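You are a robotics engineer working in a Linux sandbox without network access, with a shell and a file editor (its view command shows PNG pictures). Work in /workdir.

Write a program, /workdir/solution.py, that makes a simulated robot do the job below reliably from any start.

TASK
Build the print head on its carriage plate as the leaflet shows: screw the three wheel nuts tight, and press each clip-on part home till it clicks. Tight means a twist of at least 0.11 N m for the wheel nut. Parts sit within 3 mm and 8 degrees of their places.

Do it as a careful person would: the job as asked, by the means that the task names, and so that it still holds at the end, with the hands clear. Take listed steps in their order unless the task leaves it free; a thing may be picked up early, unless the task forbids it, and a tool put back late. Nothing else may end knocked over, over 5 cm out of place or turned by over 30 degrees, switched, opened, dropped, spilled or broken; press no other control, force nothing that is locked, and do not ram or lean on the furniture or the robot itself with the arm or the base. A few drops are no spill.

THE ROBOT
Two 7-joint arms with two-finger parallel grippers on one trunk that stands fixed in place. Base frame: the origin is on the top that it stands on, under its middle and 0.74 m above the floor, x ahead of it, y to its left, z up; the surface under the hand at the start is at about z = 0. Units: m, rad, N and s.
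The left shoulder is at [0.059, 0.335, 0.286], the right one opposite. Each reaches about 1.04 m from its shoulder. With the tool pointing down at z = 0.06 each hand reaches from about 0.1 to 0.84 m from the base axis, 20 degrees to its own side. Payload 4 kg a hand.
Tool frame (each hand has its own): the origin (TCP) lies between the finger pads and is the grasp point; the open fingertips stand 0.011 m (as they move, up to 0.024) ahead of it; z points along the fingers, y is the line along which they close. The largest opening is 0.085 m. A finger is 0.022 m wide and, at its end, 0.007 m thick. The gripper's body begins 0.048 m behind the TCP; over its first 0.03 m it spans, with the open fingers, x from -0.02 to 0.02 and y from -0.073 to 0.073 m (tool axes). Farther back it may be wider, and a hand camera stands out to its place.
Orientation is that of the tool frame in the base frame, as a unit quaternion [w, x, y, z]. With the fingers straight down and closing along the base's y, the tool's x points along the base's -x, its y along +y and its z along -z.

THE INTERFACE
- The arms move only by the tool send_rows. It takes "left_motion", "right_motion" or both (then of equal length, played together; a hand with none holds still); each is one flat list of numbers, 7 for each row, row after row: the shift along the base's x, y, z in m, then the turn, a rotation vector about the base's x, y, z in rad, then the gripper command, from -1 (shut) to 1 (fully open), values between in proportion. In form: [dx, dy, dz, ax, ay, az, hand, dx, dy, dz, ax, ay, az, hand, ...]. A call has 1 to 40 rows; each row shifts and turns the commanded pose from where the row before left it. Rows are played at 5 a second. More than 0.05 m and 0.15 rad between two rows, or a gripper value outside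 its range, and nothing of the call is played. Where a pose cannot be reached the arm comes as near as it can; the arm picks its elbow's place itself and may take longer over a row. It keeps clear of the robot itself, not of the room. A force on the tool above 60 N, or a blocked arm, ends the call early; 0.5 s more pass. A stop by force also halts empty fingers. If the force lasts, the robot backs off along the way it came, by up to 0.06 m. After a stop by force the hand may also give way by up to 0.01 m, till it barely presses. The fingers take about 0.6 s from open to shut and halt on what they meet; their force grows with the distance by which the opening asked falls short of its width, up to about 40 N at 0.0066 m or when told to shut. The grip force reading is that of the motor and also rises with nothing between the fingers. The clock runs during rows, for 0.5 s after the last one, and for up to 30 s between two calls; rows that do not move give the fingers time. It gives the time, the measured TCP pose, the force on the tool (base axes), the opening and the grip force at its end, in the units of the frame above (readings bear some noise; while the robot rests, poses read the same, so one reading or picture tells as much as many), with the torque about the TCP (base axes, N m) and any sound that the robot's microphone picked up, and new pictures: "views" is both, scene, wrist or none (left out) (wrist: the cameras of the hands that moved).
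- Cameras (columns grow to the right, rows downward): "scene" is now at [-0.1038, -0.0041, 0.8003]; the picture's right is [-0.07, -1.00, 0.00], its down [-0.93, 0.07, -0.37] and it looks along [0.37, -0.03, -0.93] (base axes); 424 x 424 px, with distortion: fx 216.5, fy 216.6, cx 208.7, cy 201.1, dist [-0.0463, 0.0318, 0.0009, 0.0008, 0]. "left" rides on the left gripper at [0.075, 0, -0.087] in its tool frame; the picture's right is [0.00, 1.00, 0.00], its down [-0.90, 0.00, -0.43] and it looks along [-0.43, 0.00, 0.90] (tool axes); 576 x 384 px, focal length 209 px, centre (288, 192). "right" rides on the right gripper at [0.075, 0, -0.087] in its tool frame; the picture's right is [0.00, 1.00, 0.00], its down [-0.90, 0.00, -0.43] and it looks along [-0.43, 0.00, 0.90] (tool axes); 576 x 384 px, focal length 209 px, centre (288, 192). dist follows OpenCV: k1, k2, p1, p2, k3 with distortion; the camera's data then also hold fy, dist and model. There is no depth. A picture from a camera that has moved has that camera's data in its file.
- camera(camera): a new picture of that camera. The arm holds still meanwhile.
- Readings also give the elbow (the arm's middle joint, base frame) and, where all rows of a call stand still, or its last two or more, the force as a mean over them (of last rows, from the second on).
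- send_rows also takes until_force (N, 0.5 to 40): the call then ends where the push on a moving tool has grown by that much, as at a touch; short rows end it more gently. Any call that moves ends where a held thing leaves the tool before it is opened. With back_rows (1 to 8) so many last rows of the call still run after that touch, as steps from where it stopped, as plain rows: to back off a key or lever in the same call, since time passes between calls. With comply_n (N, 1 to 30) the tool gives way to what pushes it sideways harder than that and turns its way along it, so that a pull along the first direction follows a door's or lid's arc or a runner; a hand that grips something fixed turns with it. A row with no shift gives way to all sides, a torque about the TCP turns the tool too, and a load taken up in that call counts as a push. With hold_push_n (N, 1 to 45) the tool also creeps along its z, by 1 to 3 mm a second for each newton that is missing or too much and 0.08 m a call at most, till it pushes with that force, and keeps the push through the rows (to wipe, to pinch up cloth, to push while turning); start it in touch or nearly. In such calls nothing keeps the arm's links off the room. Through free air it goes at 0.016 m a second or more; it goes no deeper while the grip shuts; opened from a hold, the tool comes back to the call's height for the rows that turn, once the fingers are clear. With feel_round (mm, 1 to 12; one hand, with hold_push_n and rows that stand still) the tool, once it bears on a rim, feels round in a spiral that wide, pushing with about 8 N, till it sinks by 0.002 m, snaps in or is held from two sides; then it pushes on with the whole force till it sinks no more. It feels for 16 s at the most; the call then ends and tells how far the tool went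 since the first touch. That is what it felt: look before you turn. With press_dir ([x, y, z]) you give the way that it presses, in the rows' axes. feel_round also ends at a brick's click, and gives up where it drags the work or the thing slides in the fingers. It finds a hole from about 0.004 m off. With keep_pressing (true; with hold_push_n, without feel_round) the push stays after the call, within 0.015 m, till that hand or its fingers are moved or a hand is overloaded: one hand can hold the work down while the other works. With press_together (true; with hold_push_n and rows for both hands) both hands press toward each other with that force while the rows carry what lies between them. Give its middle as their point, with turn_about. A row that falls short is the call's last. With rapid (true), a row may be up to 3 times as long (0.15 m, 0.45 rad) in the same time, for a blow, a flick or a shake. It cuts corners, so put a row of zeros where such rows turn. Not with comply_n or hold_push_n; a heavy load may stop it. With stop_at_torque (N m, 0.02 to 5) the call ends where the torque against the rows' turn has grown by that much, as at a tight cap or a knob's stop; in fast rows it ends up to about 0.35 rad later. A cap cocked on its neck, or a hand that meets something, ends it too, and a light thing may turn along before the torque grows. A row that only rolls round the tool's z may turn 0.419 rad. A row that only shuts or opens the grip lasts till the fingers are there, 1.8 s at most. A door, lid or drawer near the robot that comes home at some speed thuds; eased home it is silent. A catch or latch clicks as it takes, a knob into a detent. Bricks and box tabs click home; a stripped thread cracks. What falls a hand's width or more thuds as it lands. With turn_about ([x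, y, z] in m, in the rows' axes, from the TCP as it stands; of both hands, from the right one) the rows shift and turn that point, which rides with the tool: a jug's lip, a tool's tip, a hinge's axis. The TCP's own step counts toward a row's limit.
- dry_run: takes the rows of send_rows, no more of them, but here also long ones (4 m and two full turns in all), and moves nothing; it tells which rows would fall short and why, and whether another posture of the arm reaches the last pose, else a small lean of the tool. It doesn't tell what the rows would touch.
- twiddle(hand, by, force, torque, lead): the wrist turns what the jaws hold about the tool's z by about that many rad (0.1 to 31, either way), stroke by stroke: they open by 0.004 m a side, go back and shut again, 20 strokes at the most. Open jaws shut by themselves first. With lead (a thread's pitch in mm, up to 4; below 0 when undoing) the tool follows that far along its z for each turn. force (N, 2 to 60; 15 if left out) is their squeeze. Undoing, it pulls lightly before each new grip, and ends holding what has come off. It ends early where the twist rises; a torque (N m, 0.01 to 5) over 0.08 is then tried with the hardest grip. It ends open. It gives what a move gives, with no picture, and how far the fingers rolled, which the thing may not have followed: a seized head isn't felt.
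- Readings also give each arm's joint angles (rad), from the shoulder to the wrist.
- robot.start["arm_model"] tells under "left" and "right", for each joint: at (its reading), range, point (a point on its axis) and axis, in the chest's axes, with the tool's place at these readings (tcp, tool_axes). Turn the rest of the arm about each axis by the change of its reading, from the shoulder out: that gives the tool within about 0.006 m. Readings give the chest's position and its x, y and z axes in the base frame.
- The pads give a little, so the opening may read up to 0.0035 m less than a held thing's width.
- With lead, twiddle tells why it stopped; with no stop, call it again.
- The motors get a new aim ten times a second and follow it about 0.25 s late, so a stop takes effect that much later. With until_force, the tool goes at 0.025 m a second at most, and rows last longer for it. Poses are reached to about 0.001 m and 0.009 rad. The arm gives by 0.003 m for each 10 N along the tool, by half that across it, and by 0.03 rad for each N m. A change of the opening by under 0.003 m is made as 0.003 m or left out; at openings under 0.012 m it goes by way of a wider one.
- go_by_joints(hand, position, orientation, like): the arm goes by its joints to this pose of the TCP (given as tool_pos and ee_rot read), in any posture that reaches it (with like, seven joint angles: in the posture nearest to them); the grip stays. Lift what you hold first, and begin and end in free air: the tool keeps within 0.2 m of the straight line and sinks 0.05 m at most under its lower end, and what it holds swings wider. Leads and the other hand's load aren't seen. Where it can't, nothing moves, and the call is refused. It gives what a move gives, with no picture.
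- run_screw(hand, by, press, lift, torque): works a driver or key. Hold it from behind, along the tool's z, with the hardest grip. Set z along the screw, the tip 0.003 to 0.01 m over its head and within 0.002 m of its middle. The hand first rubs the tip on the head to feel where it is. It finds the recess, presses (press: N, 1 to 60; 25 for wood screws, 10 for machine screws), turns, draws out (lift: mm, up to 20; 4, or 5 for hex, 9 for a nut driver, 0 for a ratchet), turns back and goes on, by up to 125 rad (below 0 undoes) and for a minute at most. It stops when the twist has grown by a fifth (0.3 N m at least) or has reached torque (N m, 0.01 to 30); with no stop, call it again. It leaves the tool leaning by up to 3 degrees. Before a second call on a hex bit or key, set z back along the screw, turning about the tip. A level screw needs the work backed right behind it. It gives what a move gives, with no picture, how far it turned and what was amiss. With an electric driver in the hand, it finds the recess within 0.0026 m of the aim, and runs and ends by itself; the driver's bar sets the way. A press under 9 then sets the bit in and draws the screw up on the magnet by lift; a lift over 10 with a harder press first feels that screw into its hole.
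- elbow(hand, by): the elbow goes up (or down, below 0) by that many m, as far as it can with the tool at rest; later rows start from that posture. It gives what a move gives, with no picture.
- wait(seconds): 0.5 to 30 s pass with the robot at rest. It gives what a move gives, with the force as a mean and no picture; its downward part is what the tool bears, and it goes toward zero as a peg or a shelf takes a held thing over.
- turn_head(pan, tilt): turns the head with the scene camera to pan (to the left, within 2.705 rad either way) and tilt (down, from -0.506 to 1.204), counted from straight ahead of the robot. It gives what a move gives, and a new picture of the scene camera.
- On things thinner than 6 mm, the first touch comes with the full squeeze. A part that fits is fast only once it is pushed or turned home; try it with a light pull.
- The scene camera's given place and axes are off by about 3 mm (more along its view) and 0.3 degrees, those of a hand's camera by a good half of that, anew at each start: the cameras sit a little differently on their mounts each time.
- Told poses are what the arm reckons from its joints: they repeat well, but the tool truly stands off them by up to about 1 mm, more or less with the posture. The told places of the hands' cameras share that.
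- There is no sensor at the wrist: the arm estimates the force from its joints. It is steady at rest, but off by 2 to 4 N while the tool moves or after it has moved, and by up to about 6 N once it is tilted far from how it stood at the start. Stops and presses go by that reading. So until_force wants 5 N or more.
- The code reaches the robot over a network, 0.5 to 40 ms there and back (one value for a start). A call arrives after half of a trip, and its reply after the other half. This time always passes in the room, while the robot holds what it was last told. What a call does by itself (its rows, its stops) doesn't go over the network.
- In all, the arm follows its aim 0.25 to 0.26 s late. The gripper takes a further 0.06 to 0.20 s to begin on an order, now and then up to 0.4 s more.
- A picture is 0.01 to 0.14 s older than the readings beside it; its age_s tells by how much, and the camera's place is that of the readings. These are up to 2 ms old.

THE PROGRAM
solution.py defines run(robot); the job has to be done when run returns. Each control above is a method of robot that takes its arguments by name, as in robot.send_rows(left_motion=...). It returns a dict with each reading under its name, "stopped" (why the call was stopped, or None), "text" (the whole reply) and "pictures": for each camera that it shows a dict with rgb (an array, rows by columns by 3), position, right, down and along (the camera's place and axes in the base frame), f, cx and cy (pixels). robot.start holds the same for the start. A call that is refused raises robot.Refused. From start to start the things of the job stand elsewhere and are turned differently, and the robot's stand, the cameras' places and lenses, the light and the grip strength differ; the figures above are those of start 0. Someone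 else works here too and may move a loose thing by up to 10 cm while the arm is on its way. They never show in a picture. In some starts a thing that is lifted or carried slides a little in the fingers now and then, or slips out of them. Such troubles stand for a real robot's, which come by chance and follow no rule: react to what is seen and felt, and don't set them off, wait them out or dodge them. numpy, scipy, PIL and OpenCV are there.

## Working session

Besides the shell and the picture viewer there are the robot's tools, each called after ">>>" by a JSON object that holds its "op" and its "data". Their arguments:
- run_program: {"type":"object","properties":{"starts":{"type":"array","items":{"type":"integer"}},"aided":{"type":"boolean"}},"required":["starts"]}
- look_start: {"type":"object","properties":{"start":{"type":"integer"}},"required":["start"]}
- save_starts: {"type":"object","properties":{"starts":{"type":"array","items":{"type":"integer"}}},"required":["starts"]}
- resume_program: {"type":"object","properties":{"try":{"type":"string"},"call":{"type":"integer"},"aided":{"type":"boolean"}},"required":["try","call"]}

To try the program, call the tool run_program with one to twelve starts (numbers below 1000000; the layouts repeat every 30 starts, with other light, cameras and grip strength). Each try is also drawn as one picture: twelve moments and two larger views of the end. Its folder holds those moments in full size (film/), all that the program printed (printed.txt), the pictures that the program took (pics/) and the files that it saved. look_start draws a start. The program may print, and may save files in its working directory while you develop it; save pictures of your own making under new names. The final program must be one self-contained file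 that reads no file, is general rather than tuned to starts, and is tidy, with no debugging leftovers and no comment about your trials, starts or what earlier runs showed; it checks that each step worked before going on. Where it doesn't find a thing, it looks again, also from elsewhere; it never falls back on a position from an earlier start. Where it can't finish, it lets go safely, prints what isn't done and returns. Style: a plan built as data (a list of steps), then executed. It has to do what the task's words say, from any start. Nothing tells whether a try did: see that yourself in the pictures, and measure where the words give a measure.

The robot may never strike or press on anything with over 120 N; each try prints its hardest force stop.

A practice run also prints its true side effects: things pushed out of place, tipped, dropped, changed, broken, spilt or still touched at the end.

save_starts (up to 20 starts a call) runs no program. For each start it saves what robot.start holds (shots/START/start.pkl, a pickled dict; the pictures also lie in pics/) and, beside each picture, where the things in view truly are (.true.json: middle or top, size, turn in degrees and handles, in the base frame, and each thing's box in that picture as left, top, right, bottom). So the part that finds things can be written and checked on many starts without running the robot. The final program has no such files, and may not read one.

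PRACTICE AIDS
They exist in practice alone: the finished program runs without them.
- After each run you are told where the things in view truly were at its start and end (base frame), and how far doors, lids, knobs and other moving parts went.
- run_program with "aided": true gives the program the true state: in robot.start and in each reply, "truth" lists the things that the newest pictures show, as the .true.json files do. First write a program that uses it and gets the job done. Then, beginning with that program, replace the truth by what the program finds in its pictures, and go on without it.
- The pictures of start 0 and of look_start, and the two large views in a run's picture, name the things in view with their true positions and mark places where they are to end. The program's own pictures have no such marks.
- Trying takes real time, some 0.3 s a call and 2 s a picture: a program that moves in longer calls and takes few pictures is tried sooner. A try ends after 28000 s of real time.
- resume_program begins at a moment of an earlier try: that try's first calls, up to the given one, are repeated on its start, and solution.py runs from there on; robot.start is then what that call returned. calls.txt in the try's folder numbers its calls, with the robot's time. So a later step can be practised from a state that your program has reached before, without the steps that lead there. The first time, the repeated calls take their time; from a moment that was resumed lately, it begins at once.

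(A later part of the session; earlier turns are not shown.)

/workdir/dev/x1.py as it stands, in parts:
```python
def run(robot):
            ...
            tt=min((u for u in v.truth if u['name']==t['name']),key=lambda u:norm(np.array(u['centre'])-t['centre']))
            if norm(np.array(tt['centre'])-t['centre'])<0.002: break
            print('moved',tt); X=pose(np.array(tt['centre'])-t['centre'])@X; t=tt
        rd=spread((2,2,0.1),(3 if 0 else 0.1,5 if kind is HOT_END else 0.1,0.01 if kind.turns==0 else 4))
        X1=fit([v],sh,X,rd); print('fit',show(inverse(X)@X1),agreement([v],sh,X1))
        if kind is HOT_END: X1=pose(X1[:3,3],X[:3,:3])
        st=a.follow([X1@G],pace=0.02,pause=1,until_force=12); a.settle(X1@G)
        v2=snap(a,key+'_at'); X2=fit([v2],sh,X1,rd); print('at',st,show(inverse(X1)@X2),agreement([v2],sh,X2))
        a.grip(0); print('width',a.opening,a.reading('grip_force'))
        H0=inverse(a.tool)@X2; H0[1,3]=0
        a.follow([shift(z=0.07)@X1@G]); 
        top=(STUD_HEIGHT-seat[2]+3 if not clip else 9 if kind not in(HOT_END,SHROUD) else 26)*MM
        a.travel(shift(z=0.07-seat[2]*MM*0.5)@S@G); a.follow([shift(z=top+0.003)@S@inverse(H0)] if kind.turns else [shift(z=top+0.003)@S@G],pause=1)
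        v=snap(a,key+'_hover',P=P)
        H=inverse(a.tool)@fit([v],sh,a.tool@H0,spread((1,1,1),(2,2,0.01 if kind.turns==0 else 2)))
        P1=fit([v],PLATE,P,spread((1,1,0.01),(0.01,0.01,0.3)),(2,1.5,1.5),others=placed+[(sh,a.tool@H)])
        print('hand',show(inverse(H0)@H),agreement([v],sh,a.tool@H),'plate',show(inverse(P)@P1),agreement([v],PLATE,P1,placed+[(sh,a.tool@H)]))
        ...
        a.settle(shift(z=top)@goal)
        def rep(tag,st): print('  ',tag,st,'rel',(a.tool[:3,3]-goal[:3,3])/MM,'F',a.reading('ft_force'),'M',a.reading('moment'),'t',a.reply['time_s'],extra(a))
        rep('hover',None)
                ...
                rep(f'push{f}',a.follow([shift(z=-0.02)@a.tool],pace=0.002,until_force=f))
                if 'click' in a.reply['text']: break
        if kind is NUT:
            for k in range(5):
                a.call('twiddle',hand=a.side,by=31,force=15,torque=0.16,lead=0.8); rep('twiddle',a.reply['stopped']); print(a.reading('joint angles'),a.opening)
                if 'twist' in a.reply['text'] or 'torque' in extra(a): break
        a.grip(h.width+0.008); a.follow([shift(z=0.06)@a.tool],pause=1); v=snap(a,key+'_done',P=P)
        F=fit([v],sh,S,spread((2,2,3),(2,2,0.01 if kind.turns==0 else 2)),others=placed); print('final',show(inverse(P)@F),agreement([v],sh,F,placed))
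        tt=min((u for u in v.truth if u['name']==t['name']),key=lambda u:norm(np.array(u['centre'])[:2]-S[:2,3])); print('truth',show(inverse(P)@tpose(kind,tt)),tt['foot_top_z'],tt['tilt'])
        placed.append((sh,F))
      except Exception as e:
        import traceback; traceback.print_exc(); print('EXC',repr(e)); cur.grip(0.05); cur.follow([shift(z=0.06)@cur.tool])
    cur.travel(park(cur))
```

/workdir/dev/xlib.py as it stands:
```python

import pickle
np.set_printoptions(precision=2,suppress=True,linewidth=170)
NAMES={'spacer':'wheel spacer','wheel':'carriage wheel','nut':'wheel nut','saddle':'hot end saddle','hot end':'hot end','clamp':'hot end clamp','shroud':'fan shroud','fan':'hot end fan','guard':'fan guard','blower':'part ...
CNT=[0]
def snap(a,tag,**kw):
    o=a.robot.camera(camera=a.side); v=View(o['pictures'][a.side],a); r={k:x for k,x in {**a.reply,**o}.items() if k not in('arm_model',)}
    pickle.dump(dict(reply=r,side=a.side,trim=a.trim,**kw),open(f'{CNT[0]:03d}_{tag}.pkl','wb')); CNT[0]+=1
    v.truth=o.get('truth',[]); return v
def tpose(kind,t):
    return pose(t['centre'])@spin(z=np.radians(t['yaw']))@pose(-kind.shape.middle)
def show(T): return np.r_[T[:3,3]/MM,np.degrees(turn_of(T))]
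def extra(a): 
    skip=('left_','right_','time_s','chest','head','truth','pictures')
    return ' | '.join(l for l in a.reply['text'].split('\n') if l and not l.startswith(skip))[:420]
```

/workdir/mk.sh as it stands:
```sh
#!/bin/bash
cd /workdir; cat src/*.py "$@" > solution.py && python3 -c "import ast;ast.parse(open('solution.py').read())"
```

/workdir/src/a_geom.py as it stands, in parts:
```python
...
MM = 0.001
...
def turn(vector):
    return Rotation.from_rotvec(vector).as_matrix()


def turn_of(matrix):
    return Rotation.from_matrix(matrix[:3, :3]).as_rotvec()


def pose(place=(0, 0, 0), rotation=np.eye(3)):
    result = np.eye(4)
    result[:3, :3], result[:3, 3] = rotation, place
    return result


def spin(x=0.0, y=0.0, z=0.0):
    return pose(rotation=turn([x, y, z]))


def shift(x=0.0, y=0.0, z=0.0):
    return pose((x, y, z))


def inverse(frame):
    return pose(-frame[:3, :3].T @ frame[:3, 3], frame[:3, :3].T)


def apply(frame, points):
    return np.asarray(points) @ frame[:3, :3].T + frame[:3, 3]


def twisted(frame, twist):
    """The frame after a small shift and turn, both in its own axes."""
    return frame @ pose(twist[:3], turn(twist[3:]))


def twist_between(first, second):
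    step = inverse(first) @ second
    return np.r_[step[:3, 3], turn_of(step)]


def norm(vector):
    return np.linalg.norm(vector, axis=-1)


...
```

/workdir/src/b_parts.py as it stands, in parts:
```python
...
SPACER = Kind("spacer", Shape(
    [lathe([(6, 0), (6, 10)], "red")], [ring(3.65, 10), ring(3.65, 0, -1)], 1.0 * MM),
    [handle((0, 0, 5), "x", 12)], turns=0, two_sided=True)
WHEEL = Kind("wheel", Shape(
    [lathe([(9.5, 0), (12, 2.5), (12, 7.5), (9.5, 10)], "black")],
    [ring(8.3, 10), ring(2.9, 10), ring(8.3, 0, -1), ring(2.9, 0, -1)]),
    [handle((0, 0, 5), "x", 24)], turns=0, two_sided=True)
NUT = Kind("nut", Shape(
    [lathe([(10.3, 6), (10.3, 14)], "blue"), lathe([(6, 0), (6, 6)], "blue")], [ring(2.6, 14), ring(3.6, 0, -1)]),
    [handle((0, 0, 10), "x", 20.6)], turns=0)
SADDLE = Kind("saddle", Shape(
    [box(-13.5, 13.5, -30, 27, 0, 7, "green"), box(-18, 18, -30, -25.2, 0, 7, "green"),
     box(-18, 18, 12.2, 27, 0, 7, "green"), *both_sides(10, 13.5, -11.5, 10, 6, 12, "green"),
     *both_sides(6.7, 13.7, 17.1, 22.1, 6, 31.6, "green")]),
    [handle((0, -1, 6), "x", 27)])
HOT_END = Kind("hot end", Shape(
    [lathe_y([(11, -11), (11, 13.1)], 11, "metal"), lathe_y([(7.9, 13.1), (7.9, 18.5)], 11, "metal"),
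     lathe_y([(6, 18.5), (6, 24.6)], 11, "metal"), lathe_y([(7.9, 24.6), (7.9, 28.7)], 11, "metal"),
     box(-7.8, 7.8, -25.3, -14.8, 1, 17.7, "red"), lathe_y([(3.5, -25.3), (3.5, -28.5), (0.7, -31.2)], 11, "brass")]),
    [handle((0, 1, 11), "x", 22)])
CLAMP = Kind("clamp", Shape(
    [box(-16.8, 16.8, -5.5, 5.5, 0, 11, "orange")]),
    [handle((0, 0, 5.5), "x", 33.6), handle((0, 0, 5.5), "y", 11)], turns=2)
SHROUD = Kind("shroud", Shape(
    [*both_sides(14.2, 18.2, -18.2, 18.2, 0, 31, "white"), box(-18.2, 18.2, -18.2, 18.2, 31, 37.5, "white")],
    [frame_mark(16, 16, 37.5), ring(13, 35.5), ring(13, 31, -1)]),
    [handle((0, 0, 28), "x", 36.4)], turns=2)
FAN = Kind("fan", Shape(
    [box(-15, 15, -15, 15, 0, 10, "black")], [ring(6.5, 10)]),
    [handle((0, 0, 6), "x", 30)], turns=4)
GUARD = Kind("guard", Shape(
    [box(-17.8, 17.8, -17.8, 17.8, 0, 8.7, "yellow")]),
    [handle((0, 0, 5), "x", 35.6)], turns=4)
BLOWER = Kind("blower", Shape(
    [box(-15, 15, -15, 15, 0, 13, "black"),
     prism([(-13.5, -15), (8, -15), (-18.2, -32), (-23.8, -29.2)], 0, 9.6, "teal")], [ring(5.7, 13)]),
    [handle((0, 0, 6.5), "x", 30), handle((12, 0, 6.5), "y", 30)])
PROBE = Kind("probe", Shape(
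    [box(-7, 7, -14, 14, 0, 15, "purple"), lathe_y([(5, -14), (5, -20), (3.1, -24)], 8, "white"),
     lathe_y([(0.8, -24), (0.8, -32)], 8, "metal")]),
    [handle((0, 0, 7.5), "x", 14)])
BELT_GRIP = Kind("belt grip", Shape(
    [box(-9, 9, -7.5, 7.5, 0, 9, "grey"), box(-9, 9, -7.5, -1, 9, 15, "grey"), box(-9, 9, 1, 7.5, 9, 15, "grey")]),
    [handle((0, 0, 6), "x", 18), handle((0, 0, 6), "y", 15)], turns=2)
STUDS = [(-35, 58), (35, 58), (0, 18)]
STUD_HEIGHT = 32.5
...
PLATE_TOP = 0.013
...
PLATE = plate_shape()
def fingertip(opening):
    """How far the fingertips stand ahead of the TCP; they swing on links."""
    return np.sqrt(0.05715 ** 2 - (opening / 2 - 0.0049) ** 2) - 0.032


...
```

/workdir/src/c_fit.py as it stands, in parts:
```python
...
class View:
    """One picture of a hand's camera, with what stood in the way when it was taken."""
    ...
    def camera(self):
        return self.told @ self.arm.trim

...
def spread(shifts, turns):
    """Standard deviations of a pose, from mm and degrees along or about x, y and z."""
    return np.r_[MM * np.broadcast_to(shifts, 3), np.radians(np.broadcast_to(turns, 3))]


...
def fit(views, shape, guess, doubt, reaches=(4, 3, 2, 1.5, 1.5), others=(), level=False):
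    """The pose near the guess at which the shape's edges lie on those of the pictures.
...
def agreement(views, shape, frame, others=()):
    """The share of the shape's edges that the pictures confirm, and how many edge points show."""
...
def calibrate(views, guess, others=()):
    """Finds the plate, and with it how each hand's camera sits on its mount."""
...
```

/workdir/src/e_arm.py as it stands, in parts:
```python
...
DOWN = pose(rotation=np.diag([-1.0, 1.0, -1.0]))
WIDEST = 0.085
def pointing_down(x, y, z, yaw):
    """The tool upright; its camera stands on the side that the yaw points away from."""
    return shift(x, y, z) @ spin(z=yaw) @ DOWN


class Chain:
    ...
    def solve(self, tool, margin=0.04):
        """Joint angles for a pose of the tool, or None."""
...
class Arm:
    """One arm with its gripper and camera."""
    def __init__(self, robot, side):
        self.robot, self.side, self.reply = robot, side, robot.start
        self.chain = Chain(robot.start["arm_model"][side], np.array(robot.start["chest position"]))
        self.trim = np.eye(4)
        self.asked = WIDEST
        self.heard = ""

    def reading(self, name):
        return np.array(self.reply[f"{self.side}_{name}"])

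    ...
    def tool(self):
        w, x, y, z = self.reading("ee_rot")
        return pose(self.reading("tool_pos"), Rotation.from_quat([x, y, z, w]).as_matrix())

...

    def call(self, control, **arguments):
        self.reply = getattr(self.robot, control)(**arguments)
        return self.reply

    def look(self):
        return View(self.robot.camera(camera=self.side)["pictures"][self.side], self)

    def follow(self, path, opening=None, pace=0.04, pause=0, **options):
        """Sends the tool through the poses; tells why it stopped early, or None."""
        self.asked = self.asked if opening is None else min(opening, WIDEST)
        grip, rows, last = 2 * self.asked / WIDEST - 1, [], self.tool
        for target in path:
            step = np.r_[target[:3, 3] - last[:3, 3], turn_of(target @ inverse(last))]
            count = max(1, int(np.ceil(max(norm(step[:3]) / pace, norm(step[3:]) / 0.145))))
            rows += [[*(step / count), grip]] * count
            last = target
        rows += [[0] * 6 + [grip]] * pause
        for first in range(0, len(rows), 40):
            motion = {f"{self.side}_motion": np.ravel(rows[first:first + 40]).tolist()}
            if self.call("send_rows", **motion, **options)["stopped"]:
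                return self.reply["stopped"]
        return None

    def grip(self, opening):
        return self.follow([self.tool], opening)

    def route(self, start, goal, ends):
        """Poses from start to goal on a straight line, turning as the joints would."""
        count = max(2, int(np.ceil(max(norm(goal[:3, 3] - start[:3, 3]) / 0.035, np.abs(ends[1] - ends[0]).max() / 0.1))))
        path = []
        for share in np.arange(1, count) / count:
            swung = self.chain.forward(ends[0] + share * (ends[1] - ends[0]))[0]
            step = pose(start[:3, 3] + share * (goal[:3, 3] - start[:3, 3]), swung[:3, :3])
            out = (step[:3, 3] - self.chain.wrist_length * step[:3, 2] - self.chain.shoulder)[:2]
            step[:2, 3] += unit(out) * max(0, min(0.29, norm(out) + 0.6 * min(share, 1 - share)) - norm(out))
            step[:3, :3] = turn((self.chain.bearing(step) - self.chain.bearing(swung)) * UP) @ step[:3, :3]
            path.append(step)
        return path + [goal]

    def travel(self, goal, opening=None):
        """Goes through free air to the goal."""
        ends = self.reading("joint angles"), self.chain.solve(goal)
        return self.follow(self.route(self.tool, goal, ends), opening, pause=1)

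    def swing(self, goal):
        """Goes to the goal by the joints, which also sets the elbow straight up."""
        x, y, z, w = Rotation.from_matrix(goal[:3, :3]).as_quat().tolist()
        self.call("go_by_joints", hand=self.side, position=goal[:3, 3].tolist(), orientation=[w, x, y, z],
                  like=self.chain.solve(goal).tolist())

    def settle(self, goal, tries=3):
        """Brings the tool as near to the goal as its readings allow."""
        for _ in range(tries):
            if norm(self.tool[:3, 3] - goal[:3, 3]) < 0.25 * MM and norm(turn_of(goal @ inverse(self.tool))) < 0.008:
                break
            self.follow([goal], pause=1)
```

View /workdir/v.png

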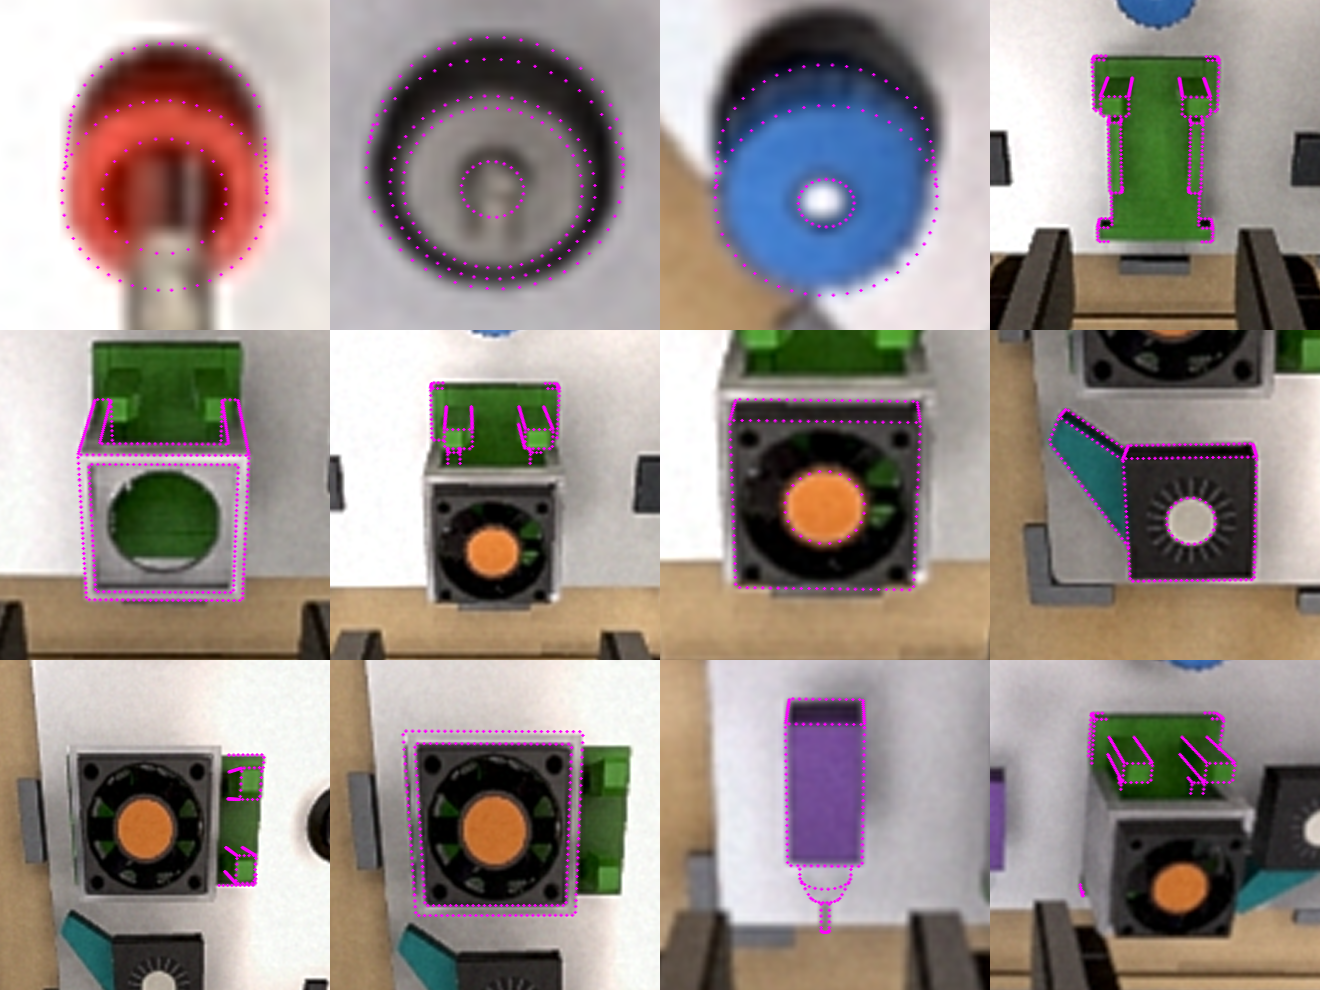

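```bash
cd /workdir
python3 - <<'E'
p='src/e_arm.py'; s=open(p).read()
a=s.index('    def call(self'); b=s.index('    def route(')
s=s[:a]+'''    def call(self, control, **arguments):
        self.reply = getattr(self.robot, control)(**arguments)
        self.aim = self.tool
        self.clicks += self.reply["text"].count("snap")
        return self.reply["stopped"]

    def look(self):
        return View(self.robot.camera(camera=self.side)["pictures"][self.side], self)

    def follow(self, path, opening=None, pace=0.04, roll=0.145, pause=0, **options):
        """Sends the tool through the poses; tells why it stopped early, or None.

        Rows count from the commanded pose, about which the readings scatter; `aim` keeps track of it.
        """
        self.asked = self.asked if opening is None else min(opening, WIDEST)
        grip, rows, poses = 2 * self.asked / WIDEST - 1, [], [self.aim]
        for target in path:
            step = np.r_[target[:3, 3] - poses[-1][:3, 3], turn_of(target @ inverse(poses[-1]))]
            count = max(1, int(np.ceil(max(norm(step[:3]) / pace, norm(step[3:]) / roll))))
            for _ in range(count):
                rows.append([*(step / count), grip])
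                poses.append(pose(poses[-1][:3, 3] + step[:3] / count, turn(step[3:] / count) @ poses[-1][:3, :3]))
        rows, poses = rows + [[0] * 6 + [grip]] * pause, poses[1:] + poses[-1:] * pause
        for first in range(0, len(rows), 40):
            stopped = self.call("send_rows", **{f"{self.side}_motion": np.ravel(rows[first:first + 40]).tolist()}, **options)
            if stopped:
                return stopped
        miss = twist_between(poses[-1], self.tool)
        if norm(miss[:3]) < 2.5 * MM and norm(miss[3:]) < 0.03:
            self.aim = twisted(poses[-1], 0.2 * miss)
        return None

    def grip(self, opening):
        return self.follow([self.aim], opening)

'''+s[b:]
s=s.replace('''        self.heard = ""
''','''        self.aim = self.tool
        self.clicks = 0
''').replace("self.route(self.tool, goal, ends)","self.route(self.aim, goal, ends)")
s=s[:s.index('    def settle(')].rstrip()+'\n'
open(p,'w').write(s)
E
cat > dev/x2.py <<'E'
import time
def run(robot):
    t0=time.time()
    A={s:Arm(robot,s) for s in('left','right')}; sg={'left':1,'right':-1}
    park=lambda a: pointing_down(0.36,0.42*sg[a.side],0.2,np.pi)
    for a in A.values(): a.swing(park(a))
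    T={}; PP={}
    def note(ts):
        for t in ts:
            if not any(norm(np.array(t['centre'])-u['centre'])<0.003 for u in T.get(t['name'],[])): T.setdefault(t['name'],[]).append(t)
    note(robot.start['truth'])
    for a in A.values():
        V=[]; note(snap(a,'park').truth)
        for k in (-1,0,1):
            a.travel(pointing_down(0.318,0.005,0.09+0.03*abs(k),np.pi+k*1.5+0.4*sg[a.side]*-1)); V.append(snap(a,'plate')); note(V[-1].truth)
        a.travel(park(a))
        P=PP[a]=calibrate(V,shift(0.318,0.005,PLATE_TOP)@spin(z=-np.pi/2)); print('plate',show(P),show(a.trim),agreement(V,PLATE,P))
    print({k:len(v) for k,v in T.items()})
    jobs=[(SPACER,(*s,0),0,3,0) for s in STUDS]+[(WHEEL,(*s,10),0,3,0) for s in STUDS]+[(NUT,(*s,20.5),0,4,0) for s in STUDS[2:]]
    jobs+=[(SADDLE,(0,-36.7,0),0,3,1),(HOT_END,(0,-38.6,7),0,3,1),(CLAMP,(0,-17.1,24),0,2.5,1),(SHROUD,(0,-43,0),0,5,1),(FAN,(0,-43,35.5),0,2.5,1),(GUARD,(0,-43,41),0,2.5,1),
           (BLOWER,(50,-40,0),1,3,1),(PROBE,(-50,-40,0),0,-1,1),(BELT_GRIP,(-56,16,0),1,2,1),(BELT_GRIP,(56,16,0),1,2,1)]
    jobs=jobs[:6]+jobs[7:]+jobs[6:7]
    placed=[]; cur=None
    for kind,seat,hi,depth,clip in jobs:
      try:
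        t=T[NAMES[kind.name]].pop(0); X=tpose(kind,t); sh=kind.shape; key=kind.name.replace(' ','')
        h=kind.handles[hi]; pt=h.point.copy()
        if kind is BLOWER: pt[0]=0.0195
        best=None
        for a in A.values():
          S=PP[a]@shift(*(MM*np.array(seat)))
          if kind.turns==0: X=pose(X[:3,3],S[:3,:3])
          for k in range(max(kind.turns,1)):
            Xk=X@spin(z=2*np.pi*k/max(kind.turns,1))
            for fl in(0,np.pi):
                G=pose(pt)@spin(z=np.arctan2(h.axis[1],h.axis[0])-np.pi/2+fl)@DOWN@shift(z=depth*MM-fingertip(h.width))
                q=[a.chain.solve(F@G) for F in(Xk,S)]
                if any(x is None for x in q): continue
                c=max(abs(x[6]) for x in q)+3*(a.side!=('left' if X[1,3]>0.03 else 'right'))
                if best is None or c<best[0]: best=c,Xk,G,a
        _,X,G,a=best; P=PP[a]; S=P@shift(*(MM*np.array(seat)))
        if cur is not None and cur is not a: cur.travel(park(cur))
        cur=a; others=[(s_,P@f) for s_,f in placed]
        print('=====',kind.name,a.side,'t',a.reply['time_s'],round(time.time()-t0))
        for att in range(3):
            a.travel(shift(z=0.07)@X@G,h.width+0.014); v=snap(a,key+'_pre')
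            tt=min([u for u in v.truth if u['name']==t['name']] or [t],key=lambda u:norm(np.array(u['centre'])-t['centre']))
            if norm(np.array(tt['centre'])-t['centre'])<0.002: break
            print('moved',tt); X=pose(np.array(tt['centre'])-t['centre'])@X; t=tt
        rd=spread((2,2,0.1),(0.1,0.1,0.01 if kind.turns==0 else 4))
        X1=fit([v],sh,X,rd); print('fit',show(inverse(X)@X1),agreement([v],sh,X1))
        st=a.follow([X1@G],pace=0.02,pause=1)
        v2=snap(a,key+'_at'); X2=fit([v2],sh,X1,rd); print('at',st,show(inverse(X1)@X2),agreement([v2],sh,X2))
        a.grip(0); print('width',a.opening,a.reading('grip_force'))
        H0=inverse(a.tool)@X2; H0[1,3]=0
        a.follow([shift(z=0.07)@X1@G]); 
        top=(STUD_HEIGHT-seat[2]+3 if not clip else 9 if kind not in(HOT_END,SHROUD) else 26)*MM
        a.travel(shift(z=0.07-seat[2]*MM*0.5)@S@G); a.follow([shift(z=top+0.003)@S@G],pause=1)
        v=snap(a,key+'_hover',P=P,H0=H0)
        H=inverse(a.tool)@fit([v],sh,a.tool@H0,spread((1,1,0.15),(2,2,0.01 if kind.turns==0 else 2)))
        P1=fit([v],PLATE,P,spread((1,1,0.01),(0.01,0.01,0.3)),(2,1.5,1.5),others=others+[(sh,a.tool@H)])
        print('hand',show(inverse(H0)@H),agreement([v],sh,a.tool@H),'plate',show(inverse(P)@P1),agreement([v],PLATE,P1,others+[(sh,a.tool@H)]))
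        S=P1@shift(*(MM*np.array(seat)))
        goal=S@G
        if kind.turns: goal=goal@spin(z=-turn_of(G@H)[2]*-1)
        c=apply(goal@H,sh.middle)-apply(S,sh.middle); goal[:3,3]-=c
        a.follow([shift(z=top)@goal])
        def rep(tag,st): print('  ',tag,st and st[:12],'rel',(a.tool[:3,3]-goal[:3,3])/MM,'F',a.reading('ft_force'),'t',a.reply['time_s'],'clicks',a.clicks)
        rep('hover',None)
        rep('touch',a.follow([shift(z=-0.012)@goal],pace=0.003,until_force=6))
        v=snap(a,key+'_touch',P=P)
        if clip:
            a.clicks=0
            for f in (10,17,24,31,40):
                rep(f'push{f}',a.follow([shift(z=-0.02)@a.aim],pace=0.002,until_force=f))
                if a.clicks: break
            else:
                a.follow([a.aim],pause=15,hold_push_n=25,feel_round=3); rep('feel',None); print(extra(a))
        if kind is NUT:
            base=a.aim.copy(); q=a.reading('joint angles'); print(q)
            sgn=np.sign(a.chain.axes[6]@a.chain.tool[:3,2]); ang=0; z=0
            def roll(to,dz,opening):
                n=int(np.ceil(abs(to-roll.at)/0.41)); path=[shift(z=roll.z+dz*k/n)@base@spin(z=roll.at+(to-roll.at)*k/n) for k in range(1,n+1)]
                st=a.follow(path,opening,roll=0.415); roll.at=to; roll.z+=dz; print('   roll',st,a.reply['time_s'],round(time.time()-t0),a.reading('joint angles'),(a.tool[:3,3]-goal[:3,3])/MM,a.reading('ft_force'),a.reading('moment'),a.opening)
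            roll.at=0; roll.z=-0.0005; mid=-q[6]*sgn
            roll(mid+2.7,-0.8*MM*(mid+2.7)/6.28,0.018)
            for k in range(4):
                a.grip(0.029); roll(mid-2.7,0,None); a.grip(0.018); roll(mid+2.7,-0.8*MM*5.4/6.28,None)
            snap(a,'nut_mid',P=P)
            for k in range(3):
                st=a.call('twiddle',hand=a.side,by=31,force=15,torque=0.16,lead=0.8); rep('twiddle',st); print(extra(a),round(time.time()-t0))
                if st: break
        a.grip(h.width+0.008); a.follow([shift(z=0.06)@a.aim],pause=1); v=snap(a,key+'_done',P=P)
        F=fit([v],sh,S,spread((2,2,3),(2,2,0.01 if kind.turns==0 else 2)),others=others); print('final',show(inverse(P)@F),agreement([v],sh,F,others))
        tt=min([u for u in v.truth if u['name']==t['name']] or [t],key=lambda u:norm(np.array(u['centre'])[:2]-S[:2,3])); print('truth',tt['centre'],tt['foot_top_z'],tt['tilt'],tt['yaw'])
        placed.append((sh,shift(*(MM*np.array(seat)))))
      except Exception as e:
        import traceback; traceback.print_exc(); print('EXC',repr(e)); cur.grip(0.05); cur.follow([shift(z=0.06)@cur.aim])
    cur.travel(park(cur)); print('\n'*3+'.'*3000)
E
./mk.sh dev/xlib.py dev/x2.py
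```

```text
(no output)
```

>>> {"op": "run_program", "data": {"starts": [22,52], "aided": true}}

```text
start 22: the program ran to its end; ended at 556 s after 337 calls; force stops 0; side effects: none; picture: runs/011_start22/film.png
truly, at the start (base frame, m): carriage wheel middle [0.318, 0.135, 0.014], turned -90.0 degrees; wheel spacer middle [0.243, 0.21, 0.014], turned 149.0 degrees; carriage wheel middle [0.318, 0.19, 0.014], turned -90.0 degrees; carriage wheel middle [0.355, 0.24, 0.014], turned -92.0 degrees; hot end middle [0.278, -0.202, 0.02], turned 108.0 degrees; wheel nut middle [0.424, 0.327, 0.016], turned 114.0 degrees; wheel nut middle [0.292, 0.274, 0.016], turned 35.0 degrees; wheel nut middle [0.435, 0.255, 0.016], turned -153.0 degrees; hot end saddle middle [0.269, -0.13, 0.025], turned -90.0 degrees; hot end clamp middle [0.233, -0.321, 0.015], turned -112.0 degrees; fan shroud middle [0.35, -0.137, 0.028], turned 43.0 degrees; hot end fan middle [0.358, -0.205, 0.014], turned 117.0 degrees; fan guard middle [0.31, -0.286, 0.014], turned 176.0 degrees; bed probe middle [0.374, 0.296, 0.017], turned -54.0 degrees; part blower middle [0.376, -0.272, 0.016], turned -164.0 degrees; belt grip middle [0.421, 0.025, 0.017], turned 13.0 degrees
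truly, at the end (base frame, m): carriage wheel middle [0.375, 0.041, 0.028], turned -88.0 degrees; carriage wheel middle [0.376, -0.03, 0.028], turned -90.0 degrees; carriage wheel middle [0.336, 0.005, 0.028], turned -91.0 degrees; hot end middle [0.279, 0.005, 0.031], turned -90.0 degrees; wheel nut middle [0.336, 0.005, 0.041], turned 118.0 degrees; wheel nut middle [0.292, 0.274, 0.016], turned 35.0 degrees; wheel nut middle [0.435, 0.255, 0.016], turned -153.0 degrees; hot end saddle middle [0.28, 0.005, 0.029], turned -90.0 degrees; hot end clamp middle [0.301, 0.005, 0.046], turned -89.0 degrees; fan shroud middle [0.275, 0.005, 0.032], turned 90.0 degrees; hot end fan middle [0.275, 0.005, 0.052], turned 91.0 degrees; fan guard middle [0.275, 0.005, 0.056], turned -180.0 degrees; bed probe middle [0.269, 0.055, 0.021], turned -90.0 degrees; part blower middle [0.27, -0.041, 0.02], turned -90.0 degrees; belt grip middle [0.334, 0.061, 0.021], turned 91.0 degrees; belt grip middle [0.334, -0.051, 0.021], turned -90.0 degrees
......................................................................................................................................................................................................................................................................................................................................................................................................................................................................................................................................................................................................................................................................................................................................................................................................................................................................................................................................................................................................................................................................................................................................................................................................................................................................................................................................................................................................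.............................................................................................................................................................................................................................................................................................................................................................................................................................................................................................................................................................................................................................................................................................................................................................................................................................................................................................................................................................................................................................................................................................................................................................................................

start 52: the program ran to its end; ended at 559 s after 336 calls; force stops 0; side effects: none; picture: runs/011_start52/film.png
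truly, at the start (base frame, m): carriage wheel middle [0.318, 0.135, 0.014], turned -90.0 degrees; carriage wheel middle [0.318, 0.19, 0.014], turned -90.0 degrees; carriage wheel middle [0.355, 0.24, 0.014], turned -92.0 degrees; hot end middle [0.278, -0.202, 0.02], turned 108.0 degrees; wheel nut middle [0.424, 0.327, 0.016], turned 114.0 degrees; wheel nut middle [0.292, 0.274, 0.016], turned 35.0 degrees; wheel nut middle [0.435, 0.255, 0.016], turned -153.0 degrees; hot end saddle middle [0.269, -0.13, 0.025], turned -90.0 degrees; hot end clamp middle [0.233, -0.321, 0.015], turned -112.0 degrees; fan shroud middle [0.35, -0.137, 0.028], turned 43.0 degrees; hot end fan middle [0.358, -0.205, 0.014], turned 117.0 degrees; fan guard middle [0.31, -0.286, 0.014], turned 177.0 degrees; bed probe middle [0.374, 0.296, 0.017], turned -54.0 degrees; part blower middle [0.376, -0.271, 0.016], turned -163.0 degrees; belt grip middle [0.421, 0.025, 0.017], turned 14.0 degrees; belt grip middle [0.433, -0.124, 0.017], turned -134.0 degrees
truly, at the end (base frame, m): wheel spacer middle [0.112, -0.114, 0.005], turned -171.0 degrees; carriage wheel middle [0.376, 0.041, 0.018], turned -90.0 degrees; carriage wheel middle [0.376, -0.029, 0.028], turned -72.0 degrees; carriage wheel middle [0.336, 0.006, 0.028], turned -92.0 degrees; hot end middle [0.279, 0.006, 0.031], turned -90.0 degrees; wheel nut middle [0.336, 0.006, 0.041], turned 119.0 degrees; wheel nut middle [0.292, 0.274, 0.016], turned 35.0 degrees; wheel nut middle [0.435, 0.255, 0.016], turned -153.0 degrees; hot end saddle middle [0.28, 0.006, 0.029], turned -90.0 degrees; hot end clamp middle [0.301, 0.006, 0.046], turned -90.0 degrees; fan shroud middle [0.275, 0.006, 0.032], turned 90.0 degrees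; hot end fan middle [0.275, 0.006, 0.052], turned 90.0 degrees; fan guard middle [0.316, -0.281, 0.014], turned 160.0 degrees; bed probe middle [0.269, 0.056, 0.021], turned -90.0 degrees; part blower middle [0.27, -0.04, 0.02], turned -90.0 degrees; belt grip middle [0.334, 0.062, 0.021], turned 90.0 degrees
........................................................................................................................................................................................................................................................................................................................................................................................................................................................................................................................................................................................................................................................................................................................................................................................................................................................................................................................................................................................................................................................................................................................................................................................................................................................................................................................................................................................................................................................................................................................................................................................................................................................................................................................................................................................................................................................................................................................................................................................................................................................................................................................................................................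...........................................................................................................................................................................................................................................................................................................................................................................................................................
```

```bash
cd /workdir && for s in 22 52; do ls -l --time-style=full-iso runs/011_start$s/*.pkl | awk '{print $7,$9}' | sed -n '1p;$p'; done; sed -e 's/np.float64(\(0\...\)[0-9]*)/\1/g' runs/011_start22/printed.txt | grep -v '^\.\.\.' | grep -v -e '^fit' -e '^at' -e 'hover' | cut -c1-200
```

```text
00:48:49.333153172 runs/011_start22/000_park.pkl
01:07:19.199571220 runs/011_start22/093_nut_done.pkl
00:48:49.343908829 runs/011_start52/000_park.pkl
01:07:52.766018958 runs/011_start52/093_nut_done.pkl
plate [317.85   5.88  13.     0.01   0.04 -90.13] [ 2.24  0.46 -2.44 -0.25  0.13  0.05] (0.73, 1817)
plate [317.37   5.87  13.     0.05   0.11 -90.2 ] [ 1.21 -0.41 -1.04 -0.12  0.11  0.  ] (0.78, 1814)
{'carriage wheel': 3, 'wheel spacer': 3, 'hot end': 1, 'wheel nut': 3, 'hot end saddle': 1, 'hot end clamp': 1, 'fan shroud': 1, 'hot end fan': 1, 'fan guard': 1, 'bed probe': 1, 'part blower': 1, 'be
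===== spacer right t 50.9 47
width 0.0116 49.7
hand [-0.52  1.63 -0.04 -1.13 -0.32 -0.  ] (0.70, 78) plate [-0.45  0.54  0.    0.    0.   -0.05] (0.74, 229)
   touch stopped in r rel [ 0.22  0.11 -0.27] F [0.8 0.2 0.8] t 67.0 clicks 0
final [-35.74  56.81  -2.68  -0.62   0.06  -0.05] (0.50, 112)
truth [0.376, 0.04, 0.018] [0.013, 0.023] 0 160.0
===== spacer right t 69.1 76
width 0.0116 49.7
hand [-0.64  0.46 -0.03 -0.22 -0.18 -0.  ] (0.60, 89) plate [-0.33  0.89  0.    0.    0.    0.1 ] (0.73, 218)
   touch stopped in r rel [-0.14  0.6   0.18] F [-0.5 -0.3 -1.2] t 82.3 clicks 0
final [34.06 57.1  -2.48 -0.85 -0.04  0.1 ] (0.51, 112)
truth [0.376, -0.029, 0.018] [0.013, 0.023] 0 -154.0
===== spacer right t 84.4 105
width 0.0116 49.8
hand [-0.73  0.08 -0.02 -0.88 -0.03 -0.  ] (0.65, 89) plate [-0.2   0.59  0.   -0.    0.    0.15] (0.76, 354)
   touch stopped in r rel [ 0.09 -0.07 -0.21] F [1.2 0.2 0.6] t 99.8 clicks 0
final [-0.17 17.58 -2.24 -1.19 -0.21  0.15] (0.52, 112)
truth [0.337, 0.005, 0.018] [0.013, 0.023] 0 -23.0
===== wheel left t 31.5 136
width 0.0243 49.8
hand [-0.64  0.42 -0.05  1.68 -0.26 -0.  ] (0.28, 180) plate [-0.51  0.91  0.   -0.   -0.    0.03] (0.74, 214)
   touch stopped in r rel [ 0.03 -0.41 -0.39] F [-0.2  1.7  2.2] t 118.2 clicks 0
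final [-35.23  56.24   5.24  -0.85   0.01   0.03] (0.31, 196)
truth [0.377, 0.04, 0.028] [0.023, 0.033] 0 -90.0
===== wheel left t 120.5 157
width 0.0243 49.6
hand [-0.38 -0.77 -0.02  1.37 -0.07 -0.  ] (0.25, 179) plate [-0.2   0.67 -0.   -0.   -0.   -0.03] (0.75, 185)
   touch stopped in r rel [0.46 0.2  9.67] F [-0.6  0.8  0.7] t 132.0 clicks 0
final [34.61 56.36  4.84  0.38  0.26 -0.03] (0.31, 196)
truth [0.376, -0.03, 0.028] [0.023, 0.033] 0 -90.0
===== wheel left t 134.2 177
width 0.0243 49.9
hand [-0.61  0.22 -0.04  1.51 -0.41 -0.  ] (0.23, 180) plate [-0.22  0.74 -0.   -0.   -0.   -0.01] (0.67, 288)
   touch stopped in r rel [-0.22  0.02 -0.36] F [-0.1  1.5  0.6] t 147.0 clicks 0
final [-0.17 16.46  5.2  -0.79  0.02 -0.01] (0.32, 196)
truth [0.337, 0.005, 0.028] [0.023, 0.033] 0 -92.0
===== saddle right t 105.6 203
width 0.0268 50.2
hand [-0.44  0.05 -0.12 -0.18 -0.19 -0.04] (0.53, 231) plate [ 0.12  0.82 -0.01  0.   -0.    0.04] (0.61, 373)
   touch stopped in r rel [0.41 0.27 1.04] F [0.3 0.1 0.5] t 165.7 clicks 0
   push10 stopped in r rel [0.41 0.47 1.04] F [0.  0.2 0.8] t 167.0 clicks 0
   push17 stopped in r rel [0.41 0.37 1.04] F [-0.1 -0.2  1.2] t 168.6 clicks 0
   push24 stopped in r rel [0.31 0.47 1.04] F [0.1 0.3 1.6] t 170.6 clicks 0
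   push31 stopped in r rel [ 0.11  0.27 -0.06] F [-0.2 -0.1 -1.1] t 172.7 clicks 1
final [ -0.21 -36.66  -1.31  -0.45   0.14   0.03] (0.76, 290)
truth [0.281, 0.005, 0.029] [0.013, 0.045] 0 -90.0
===== hot end right t 174.8 253
width 0.022 50.2
hand [-0.1  -0.66  0.09 -0.26 -1.37 -0.1 ] (0.64, 271) plate [ 0.24  0.4  -0.    0.    0.    0.22] (0.76, 231)
   touch stopped in r rel [-0.66 -0.49 -0.13] F [0.5 0.1 1.7] t 192.3 clicks 1
   push10 stopped in r rel [-0.46 -0.49 -0.03] F [ 0.7 -0.1  2.1] t 193.7 clicks 0
   push17 stopped in r rel [-0.56 -0.49 -0.13] F [ 0.4 -0.2  2. ] t 195.3 clicks 0
   push24 stopped in r rel [-0.46 -0.39 -0.13] F [ 0.3 -0.5  1.9] t 197.2 clicks 0
   push31 stopped in r rel [-0.46 -0.29 -0.13] F [ 0.4 -1.6  1.7] t 199.2 clicks 0
   push40 stopped in r rel [-0.46 -0.19 -0.13] F [-0.3 -1.   2.8] t 201.7 clicks 0
   feel None rel [ 0.54  1.11 -0.03] F [-0.8 -0.8  1.8] t 211.3 clicks 0
right joints allow a turn about the tool's z of: [6.283, -2.094] | the right tool went since the first touch: [0.0009, 0.0012, 0.0001] | stopped in row 16 (right hand): it sank and bears again, or is 
final [ -0.83 -37.03   5.8    0.78  -0.    -0.28] (0.61, 266)
truth [0.28, 0.006, 0.031] [0.02, 0.042] 0 -90.0
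===== clamp left t 152.9 362
width 0.034 49.9
hand [ 0.21  0.1  -0.02 -1.11 -0.09  0.11] (0.79, 79) plate [-0.68  0.44 -0.   -0.   -0.   -0.02] (0.67, 389)
   touch stopped in r rel [ 0.65 -0.27  4.77] F [ 0.8 -0.3  0.2] t 235.1 clicks 0
   push10 stopped in r rel [ 0.55 -0.27  4.87] F [0.8 0.2 0.3] t 236.5 clicks 0
   push17 stopped in r rel [ 0.35 -0.37  4.87] F [-0.4  0.4  0.5] t 238.3 clicks 0
   push24 stopped in r rel [ 0.35 -0.97  3.57] F [ 0.4  0.5 -2.7] t 240.4 clicks 1
final [ -0.53 -17.89  25.83  -1.3   -0.2    0.48] (0.88, 105)
truth [0.301, 0.006, 0.046] [0.04, 0.051] 0 -90.0
===== shroud right t 219.3 407
width 0.0359 50.0
hand [-0.47 -1.2  -0.21 -1.21  0.4   0.68] (0.53, 330) plate [-0.5  -0.26 -0.   -0.    0.   -0.03] (0.72, 415)
   touch stopped in r rel [0.59 0.14 6.72] F [-0.1  0.   2.8] t 260.5 clicks 0
   push10 stopped in r rel [ 0.49 -0.06  6.62] F [ 0.  -0.3  2.5] t 261.8 clicks 0
   push17 stopped in r rel [0.69 0.04 6.52] F [ 1.  -0.6  2.5] t 263.5 clicks 0
   push24 stopped in r rel [0.59 0.24 6.52] F [ 0.9 -0.4  1.4] t 265.4 clicks 0
   push31 stopped in r rel [ 0.29 -0.26  5.92] F [0.9 0.4 0.3] t 267.7 clicks 0
   push40 stopped in r rel [ 0.19 -0.06  5.42] F [ 0.5 -0.4  2.1] t 270.4 clicks 0
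   feel None rel [-0.71 -1.36 -0.98] F [0.6 0.3 1.8] t 277.3 clicks 1
right joints allow a turn about the tool's z of: [3.142, -5.236] | the right tool went since the first touch: [-0.0007, -0.0014, -0.0065] | heard: snap | stopped in row 16 (right hand): it sank and be
final [  0.76 -44.44  -2.44   0.3   -0.28  -0.36] (0.43, 249)
truth [0.275, 0.005, 0.032] [0.013, 0.051] 0 90.0
===== fan right t 279.6 494
width 0.03 50.3
hand [-0.9   0.12 -0.07  1.5   1.21  0.14] (0.63, 130) plate [ 0.5  -0.36 -0.   -0.    0.    0.01] (0.73, 419)
   touch stopped in r rel [ 0.64  0.3  -0.33] F [-1.   0.7  1. ] t 293.7 clicks 1
   push10 stopped in r rel [ 0.74  0.4  -0.43] F [-1.   0.5  1.5] t 295.1 clicks 0
   push17 stopped in r rel [ 0.94  0.4  -0.43] F [-1.3  0.5  1.7] t 296.8 clicks 0
   push24 stopped in r rel [ 0.84  0.4  -0.43] F [-1.7  0.4  2. ] t 298.7 clicks 0
   push31 stopped in r rel [ 0.94  0.5  -0.33] F [-1.7 -0.2  2.1] t 301.0 clicks 0
   push40 stopped in r rel [ 0.64  0.2  -1.93] F [-0.9 -0.4  0.6] t 303.9 clicks 1
final [  0.49 -41.54  36.27   2.92   0.67   0.02] (0.86, 130)
truth [0.275, 0.005, 0.052] [0.047, 0.057] 0 91.0
===== guard right t 305.9 552
width 0.0355 49.9
hand [-0.66 -0.19 -0.08  0.48 -0.21  0.24] (0.89, 108) plate [ 0.39 -0.54 -0.   -0.   -0.    0.06] (0.71, 418)
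   touch stopped in r rel [ 0.83  0.51 -1.37] F [-0.5 -0.1  1.2] t 320.4 clicks 1
   push10 stopped in r rel [ 0.83  0.51 -1.37] F [-0.6 -0.5  1.4] t 321.8 clicks 0
   push17 stopped in r rel [ 0.73  0.51 -1.37] F [-0.8 -0.2  1.9] t 323.5 clicks 0
   push24 stopped in r rel [ 0.83  0.61 -1.47] F [-0.5 -0.7  2.3] t 325.5 clicks 0
   push31 stopped in r rel [ 0.73  0.61 -3.57] F [-0.5 -0.6  1.2] t 328.1 clicks 0
   push40 None rel [ 0.83  0.61 -6.47] F [-3.9 -6.8 39. ] t 330.8 clicks 1
final [  0.41 -44.07  37.5    5.27  -0.44   0.01] (0.78, 149)
truth [0.275, 0.005, 0.056] [0.051, 0.06] 0 180.0
===== blower right t 333.8 619
width 0.03 49.9
hand [-0.97  0.2  -0.21  2.18 -0.38 -0.41] (0.76, 210) plate [ 0.36 -0.02 -0.   -0.    0.   -0.17] (0.61, 176)
   touch stopped in r rel [0.1  0.02 0.92] F [0.8 1.3 1.3] t 348.7 clicks 1
   push10 stopped in r rel [0.1  0.02 0.92] F [0.9 0.9 0.9] t 350.0 clicks 0
   push17 stopped in r rel [0.1  0.12 0.82] F [0.7 0.5 2.5] t 351.4 clicks 0
   push24 stopped in r rel [ 0.4   0.02 -0.48] F [0.5 0.2 0.9] t 353.2 clicks 1
final [ 51.23 -39.9   -2.08   0.38  -0.08  -0.42] (0.90, 219)
truth [0.269, -0.04, 0.02] [0.013, 0.026] 0 -91.0
===== probe left t 246.2 665
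width 0.0141 49.7
hand [-0.16 -0.56 -0.04 -0.75 -0.12  0.27] (0.55, 108) plate [ 0.17 -0.56 -0.   -0.    0.   -0.08] (0.51, 243)
   touch stopped in r rel [-0.13 -0.25  1.64] F [0.5 0.6 0.3] t 372.2 clicks 1
   push10 stopped in r rel [0.17 0.15 0.44] F [-0.3  1.8 -3.5] t 373.4 clicks 1
final [-49.97 -41.99  -2.31  -1.55  -0.07  -0.4 ] (0.76, 155)
truth [0.269, 0.055, 0.021] [0.013, 0.028] 0 -90.0
===== belt grip right t 359.8 694
width 0.0148 49.7
hand [-1.03 -0.33 -0.05 -0.22 -0.12  0.69] (0.71, 72) plate [-1.15 -0.57 -0.   -0.   -0.   -0.09] (0.84, 100)
   touch stopped in r rel [0.13 0.02 1.65] F [-0.2 -0.5  0.1] t 393.8 clicks 1
   push10 stopped in r rel [0.23 0.12 1.55] F [-1.  -0.5  0.5] t 395.1 clicks 0
   push17 stopped in r rel [0.53 0.22 1.55] F [-1.4 -0.4  0.5] t 396.8 clicks 0
   push24 stopped in r rel [ 0.13 -0.18  0.65] F [-1.3 -1.   0.9] t 398.8 clicks 1
final [-55.01  15.17  -2.58  -0.17  -0.52   0.3 ] (0.59, 126)
truth [0.334, 0.061, 0.021] [0.013, 0.028] 0 90.0
===== belt grip right t 400.9 741
width 0.0148 50.6
hand [-0.41 -0.52 -0.03  0.01 -0.24  0.13] (0.67, 71) plate [-0.34 -0.01 -0.    0.   -0.   -0.08] (0.62, 172)
   touch stopped in r rel [0.16 0.32 1.25] F [-0.7 -0.8  0.7] t 413.3 clicks 1
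   push10 stopped in r rel [-0.04  0.42  0.25] F [-0.5 -0.9 -2.1] t 414.6 clicks 1
final [57.03 16.22 -2.2   0.62 -0.69  0.12] (0.75, 126)
truth [0.334, -0.051, 0.021] [0.013, 0.028] 0 -90.0
===== nut left t 378.9 769
width 0.0192 49.5
hand [-0.57  0.87 -0.06  2.2  -0.5   0.  ] (0.50, 72) plate [-0.37  0.06 -0.   -0.    0.   -0.  ] (0.63, 184)
   touch stopped in r rel [0.32 0.28 4.52] F [-0.1  0.5  1.2] t 433.0 clicks 1
[ 0.97  0.61  0.16  1.9  -0.15  0.65 -0.72]
   roll None 436.1 800 [ 0.2   0.95 -1.12  1.87  1.02  1.03  1.65] [1.12 0.08 4.12] [3.4 2.  1. ] [-0.18  0.22  0.03] 0.0192
   roll None 441.6 806 [ 1.53  0.83  1.05  1.93 -0.9   0.95 -2.02] [ 0.12 -0.52  3.82] [ 0.9  2.  -0.5] [-0.25  0.19  0.04] 0.0289
   roll None 447.2 831 [ 0.18  1.   -1.19  1.87  1.07  1.1   1.61] [ 0.92 -0.02  2.82] [-0.7  1.8  0.1] [-0.19 -0.12  0.04] 0.0192
   roll None 452.8 837 [ 1.61  0.96  1.25  1.93 -1.04  1.11 -1.88] [-0.48  0.48  3.42] [0.3 0.4 1.2] [ 0.03  0.17 -0.05] 0.0289
   roll None 458.4 866 [ 0.2   0.95 -1.12  1.87  1.02  1.04  1.65] [ 0.42 -0.02  2.92] [-0.7  1.5  0.4] [-0.19 -0.06 -0.12] 0.0192
   roll None 464.0 872 [ 1.62  0.99  1.29  1.93 -1.08  1.15 -1.86] [0.72 0.58 2.72] [0.9 1.1 0.8] [-0.08  0.21 -0.01] 0.0289
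   roll None 470.2 902 [ 0.18  0.99 -1.17  1.87  1.06  1.08  1.62] [ 0.52 -0.12  2.32] [ 0.9  0.9 -0.4] [-0.1  -0.14 -0.04] 0.0192
   roll None 476.8 909 [ 1.56  0.88  1.12  1.93 -0.96  1.   -1.96] [-0.08 -0.22  2.22] [ 1.1  0.8 -0.6] [-0.12  0.26 -0.01] 0.0289
   roll None 482.2 935 [ 0.18  0.99 -1.17  1.88  1.06  1.07  1.62] [0.72 0.28 2.02] [3.2 1.1 0.2] [-0.09  0.13 -0.1 ] 0.0192
   twiddle the twist at rel [ 0.72 -0.52  0.02] F [-0.2  1.4  1.3] t 547.8 clicks 1
fingers rolled: 12.915 | strokes: 6 | stopped: the twist at the wrist rose to the torque asked for 1120
final [-0.08 19.73 14.89 -0.31  0.59 -0.  ] (0.48, 104)
truth [0.336, 0.005, 0.041] [0.034, 0.048] 0 118.0
```

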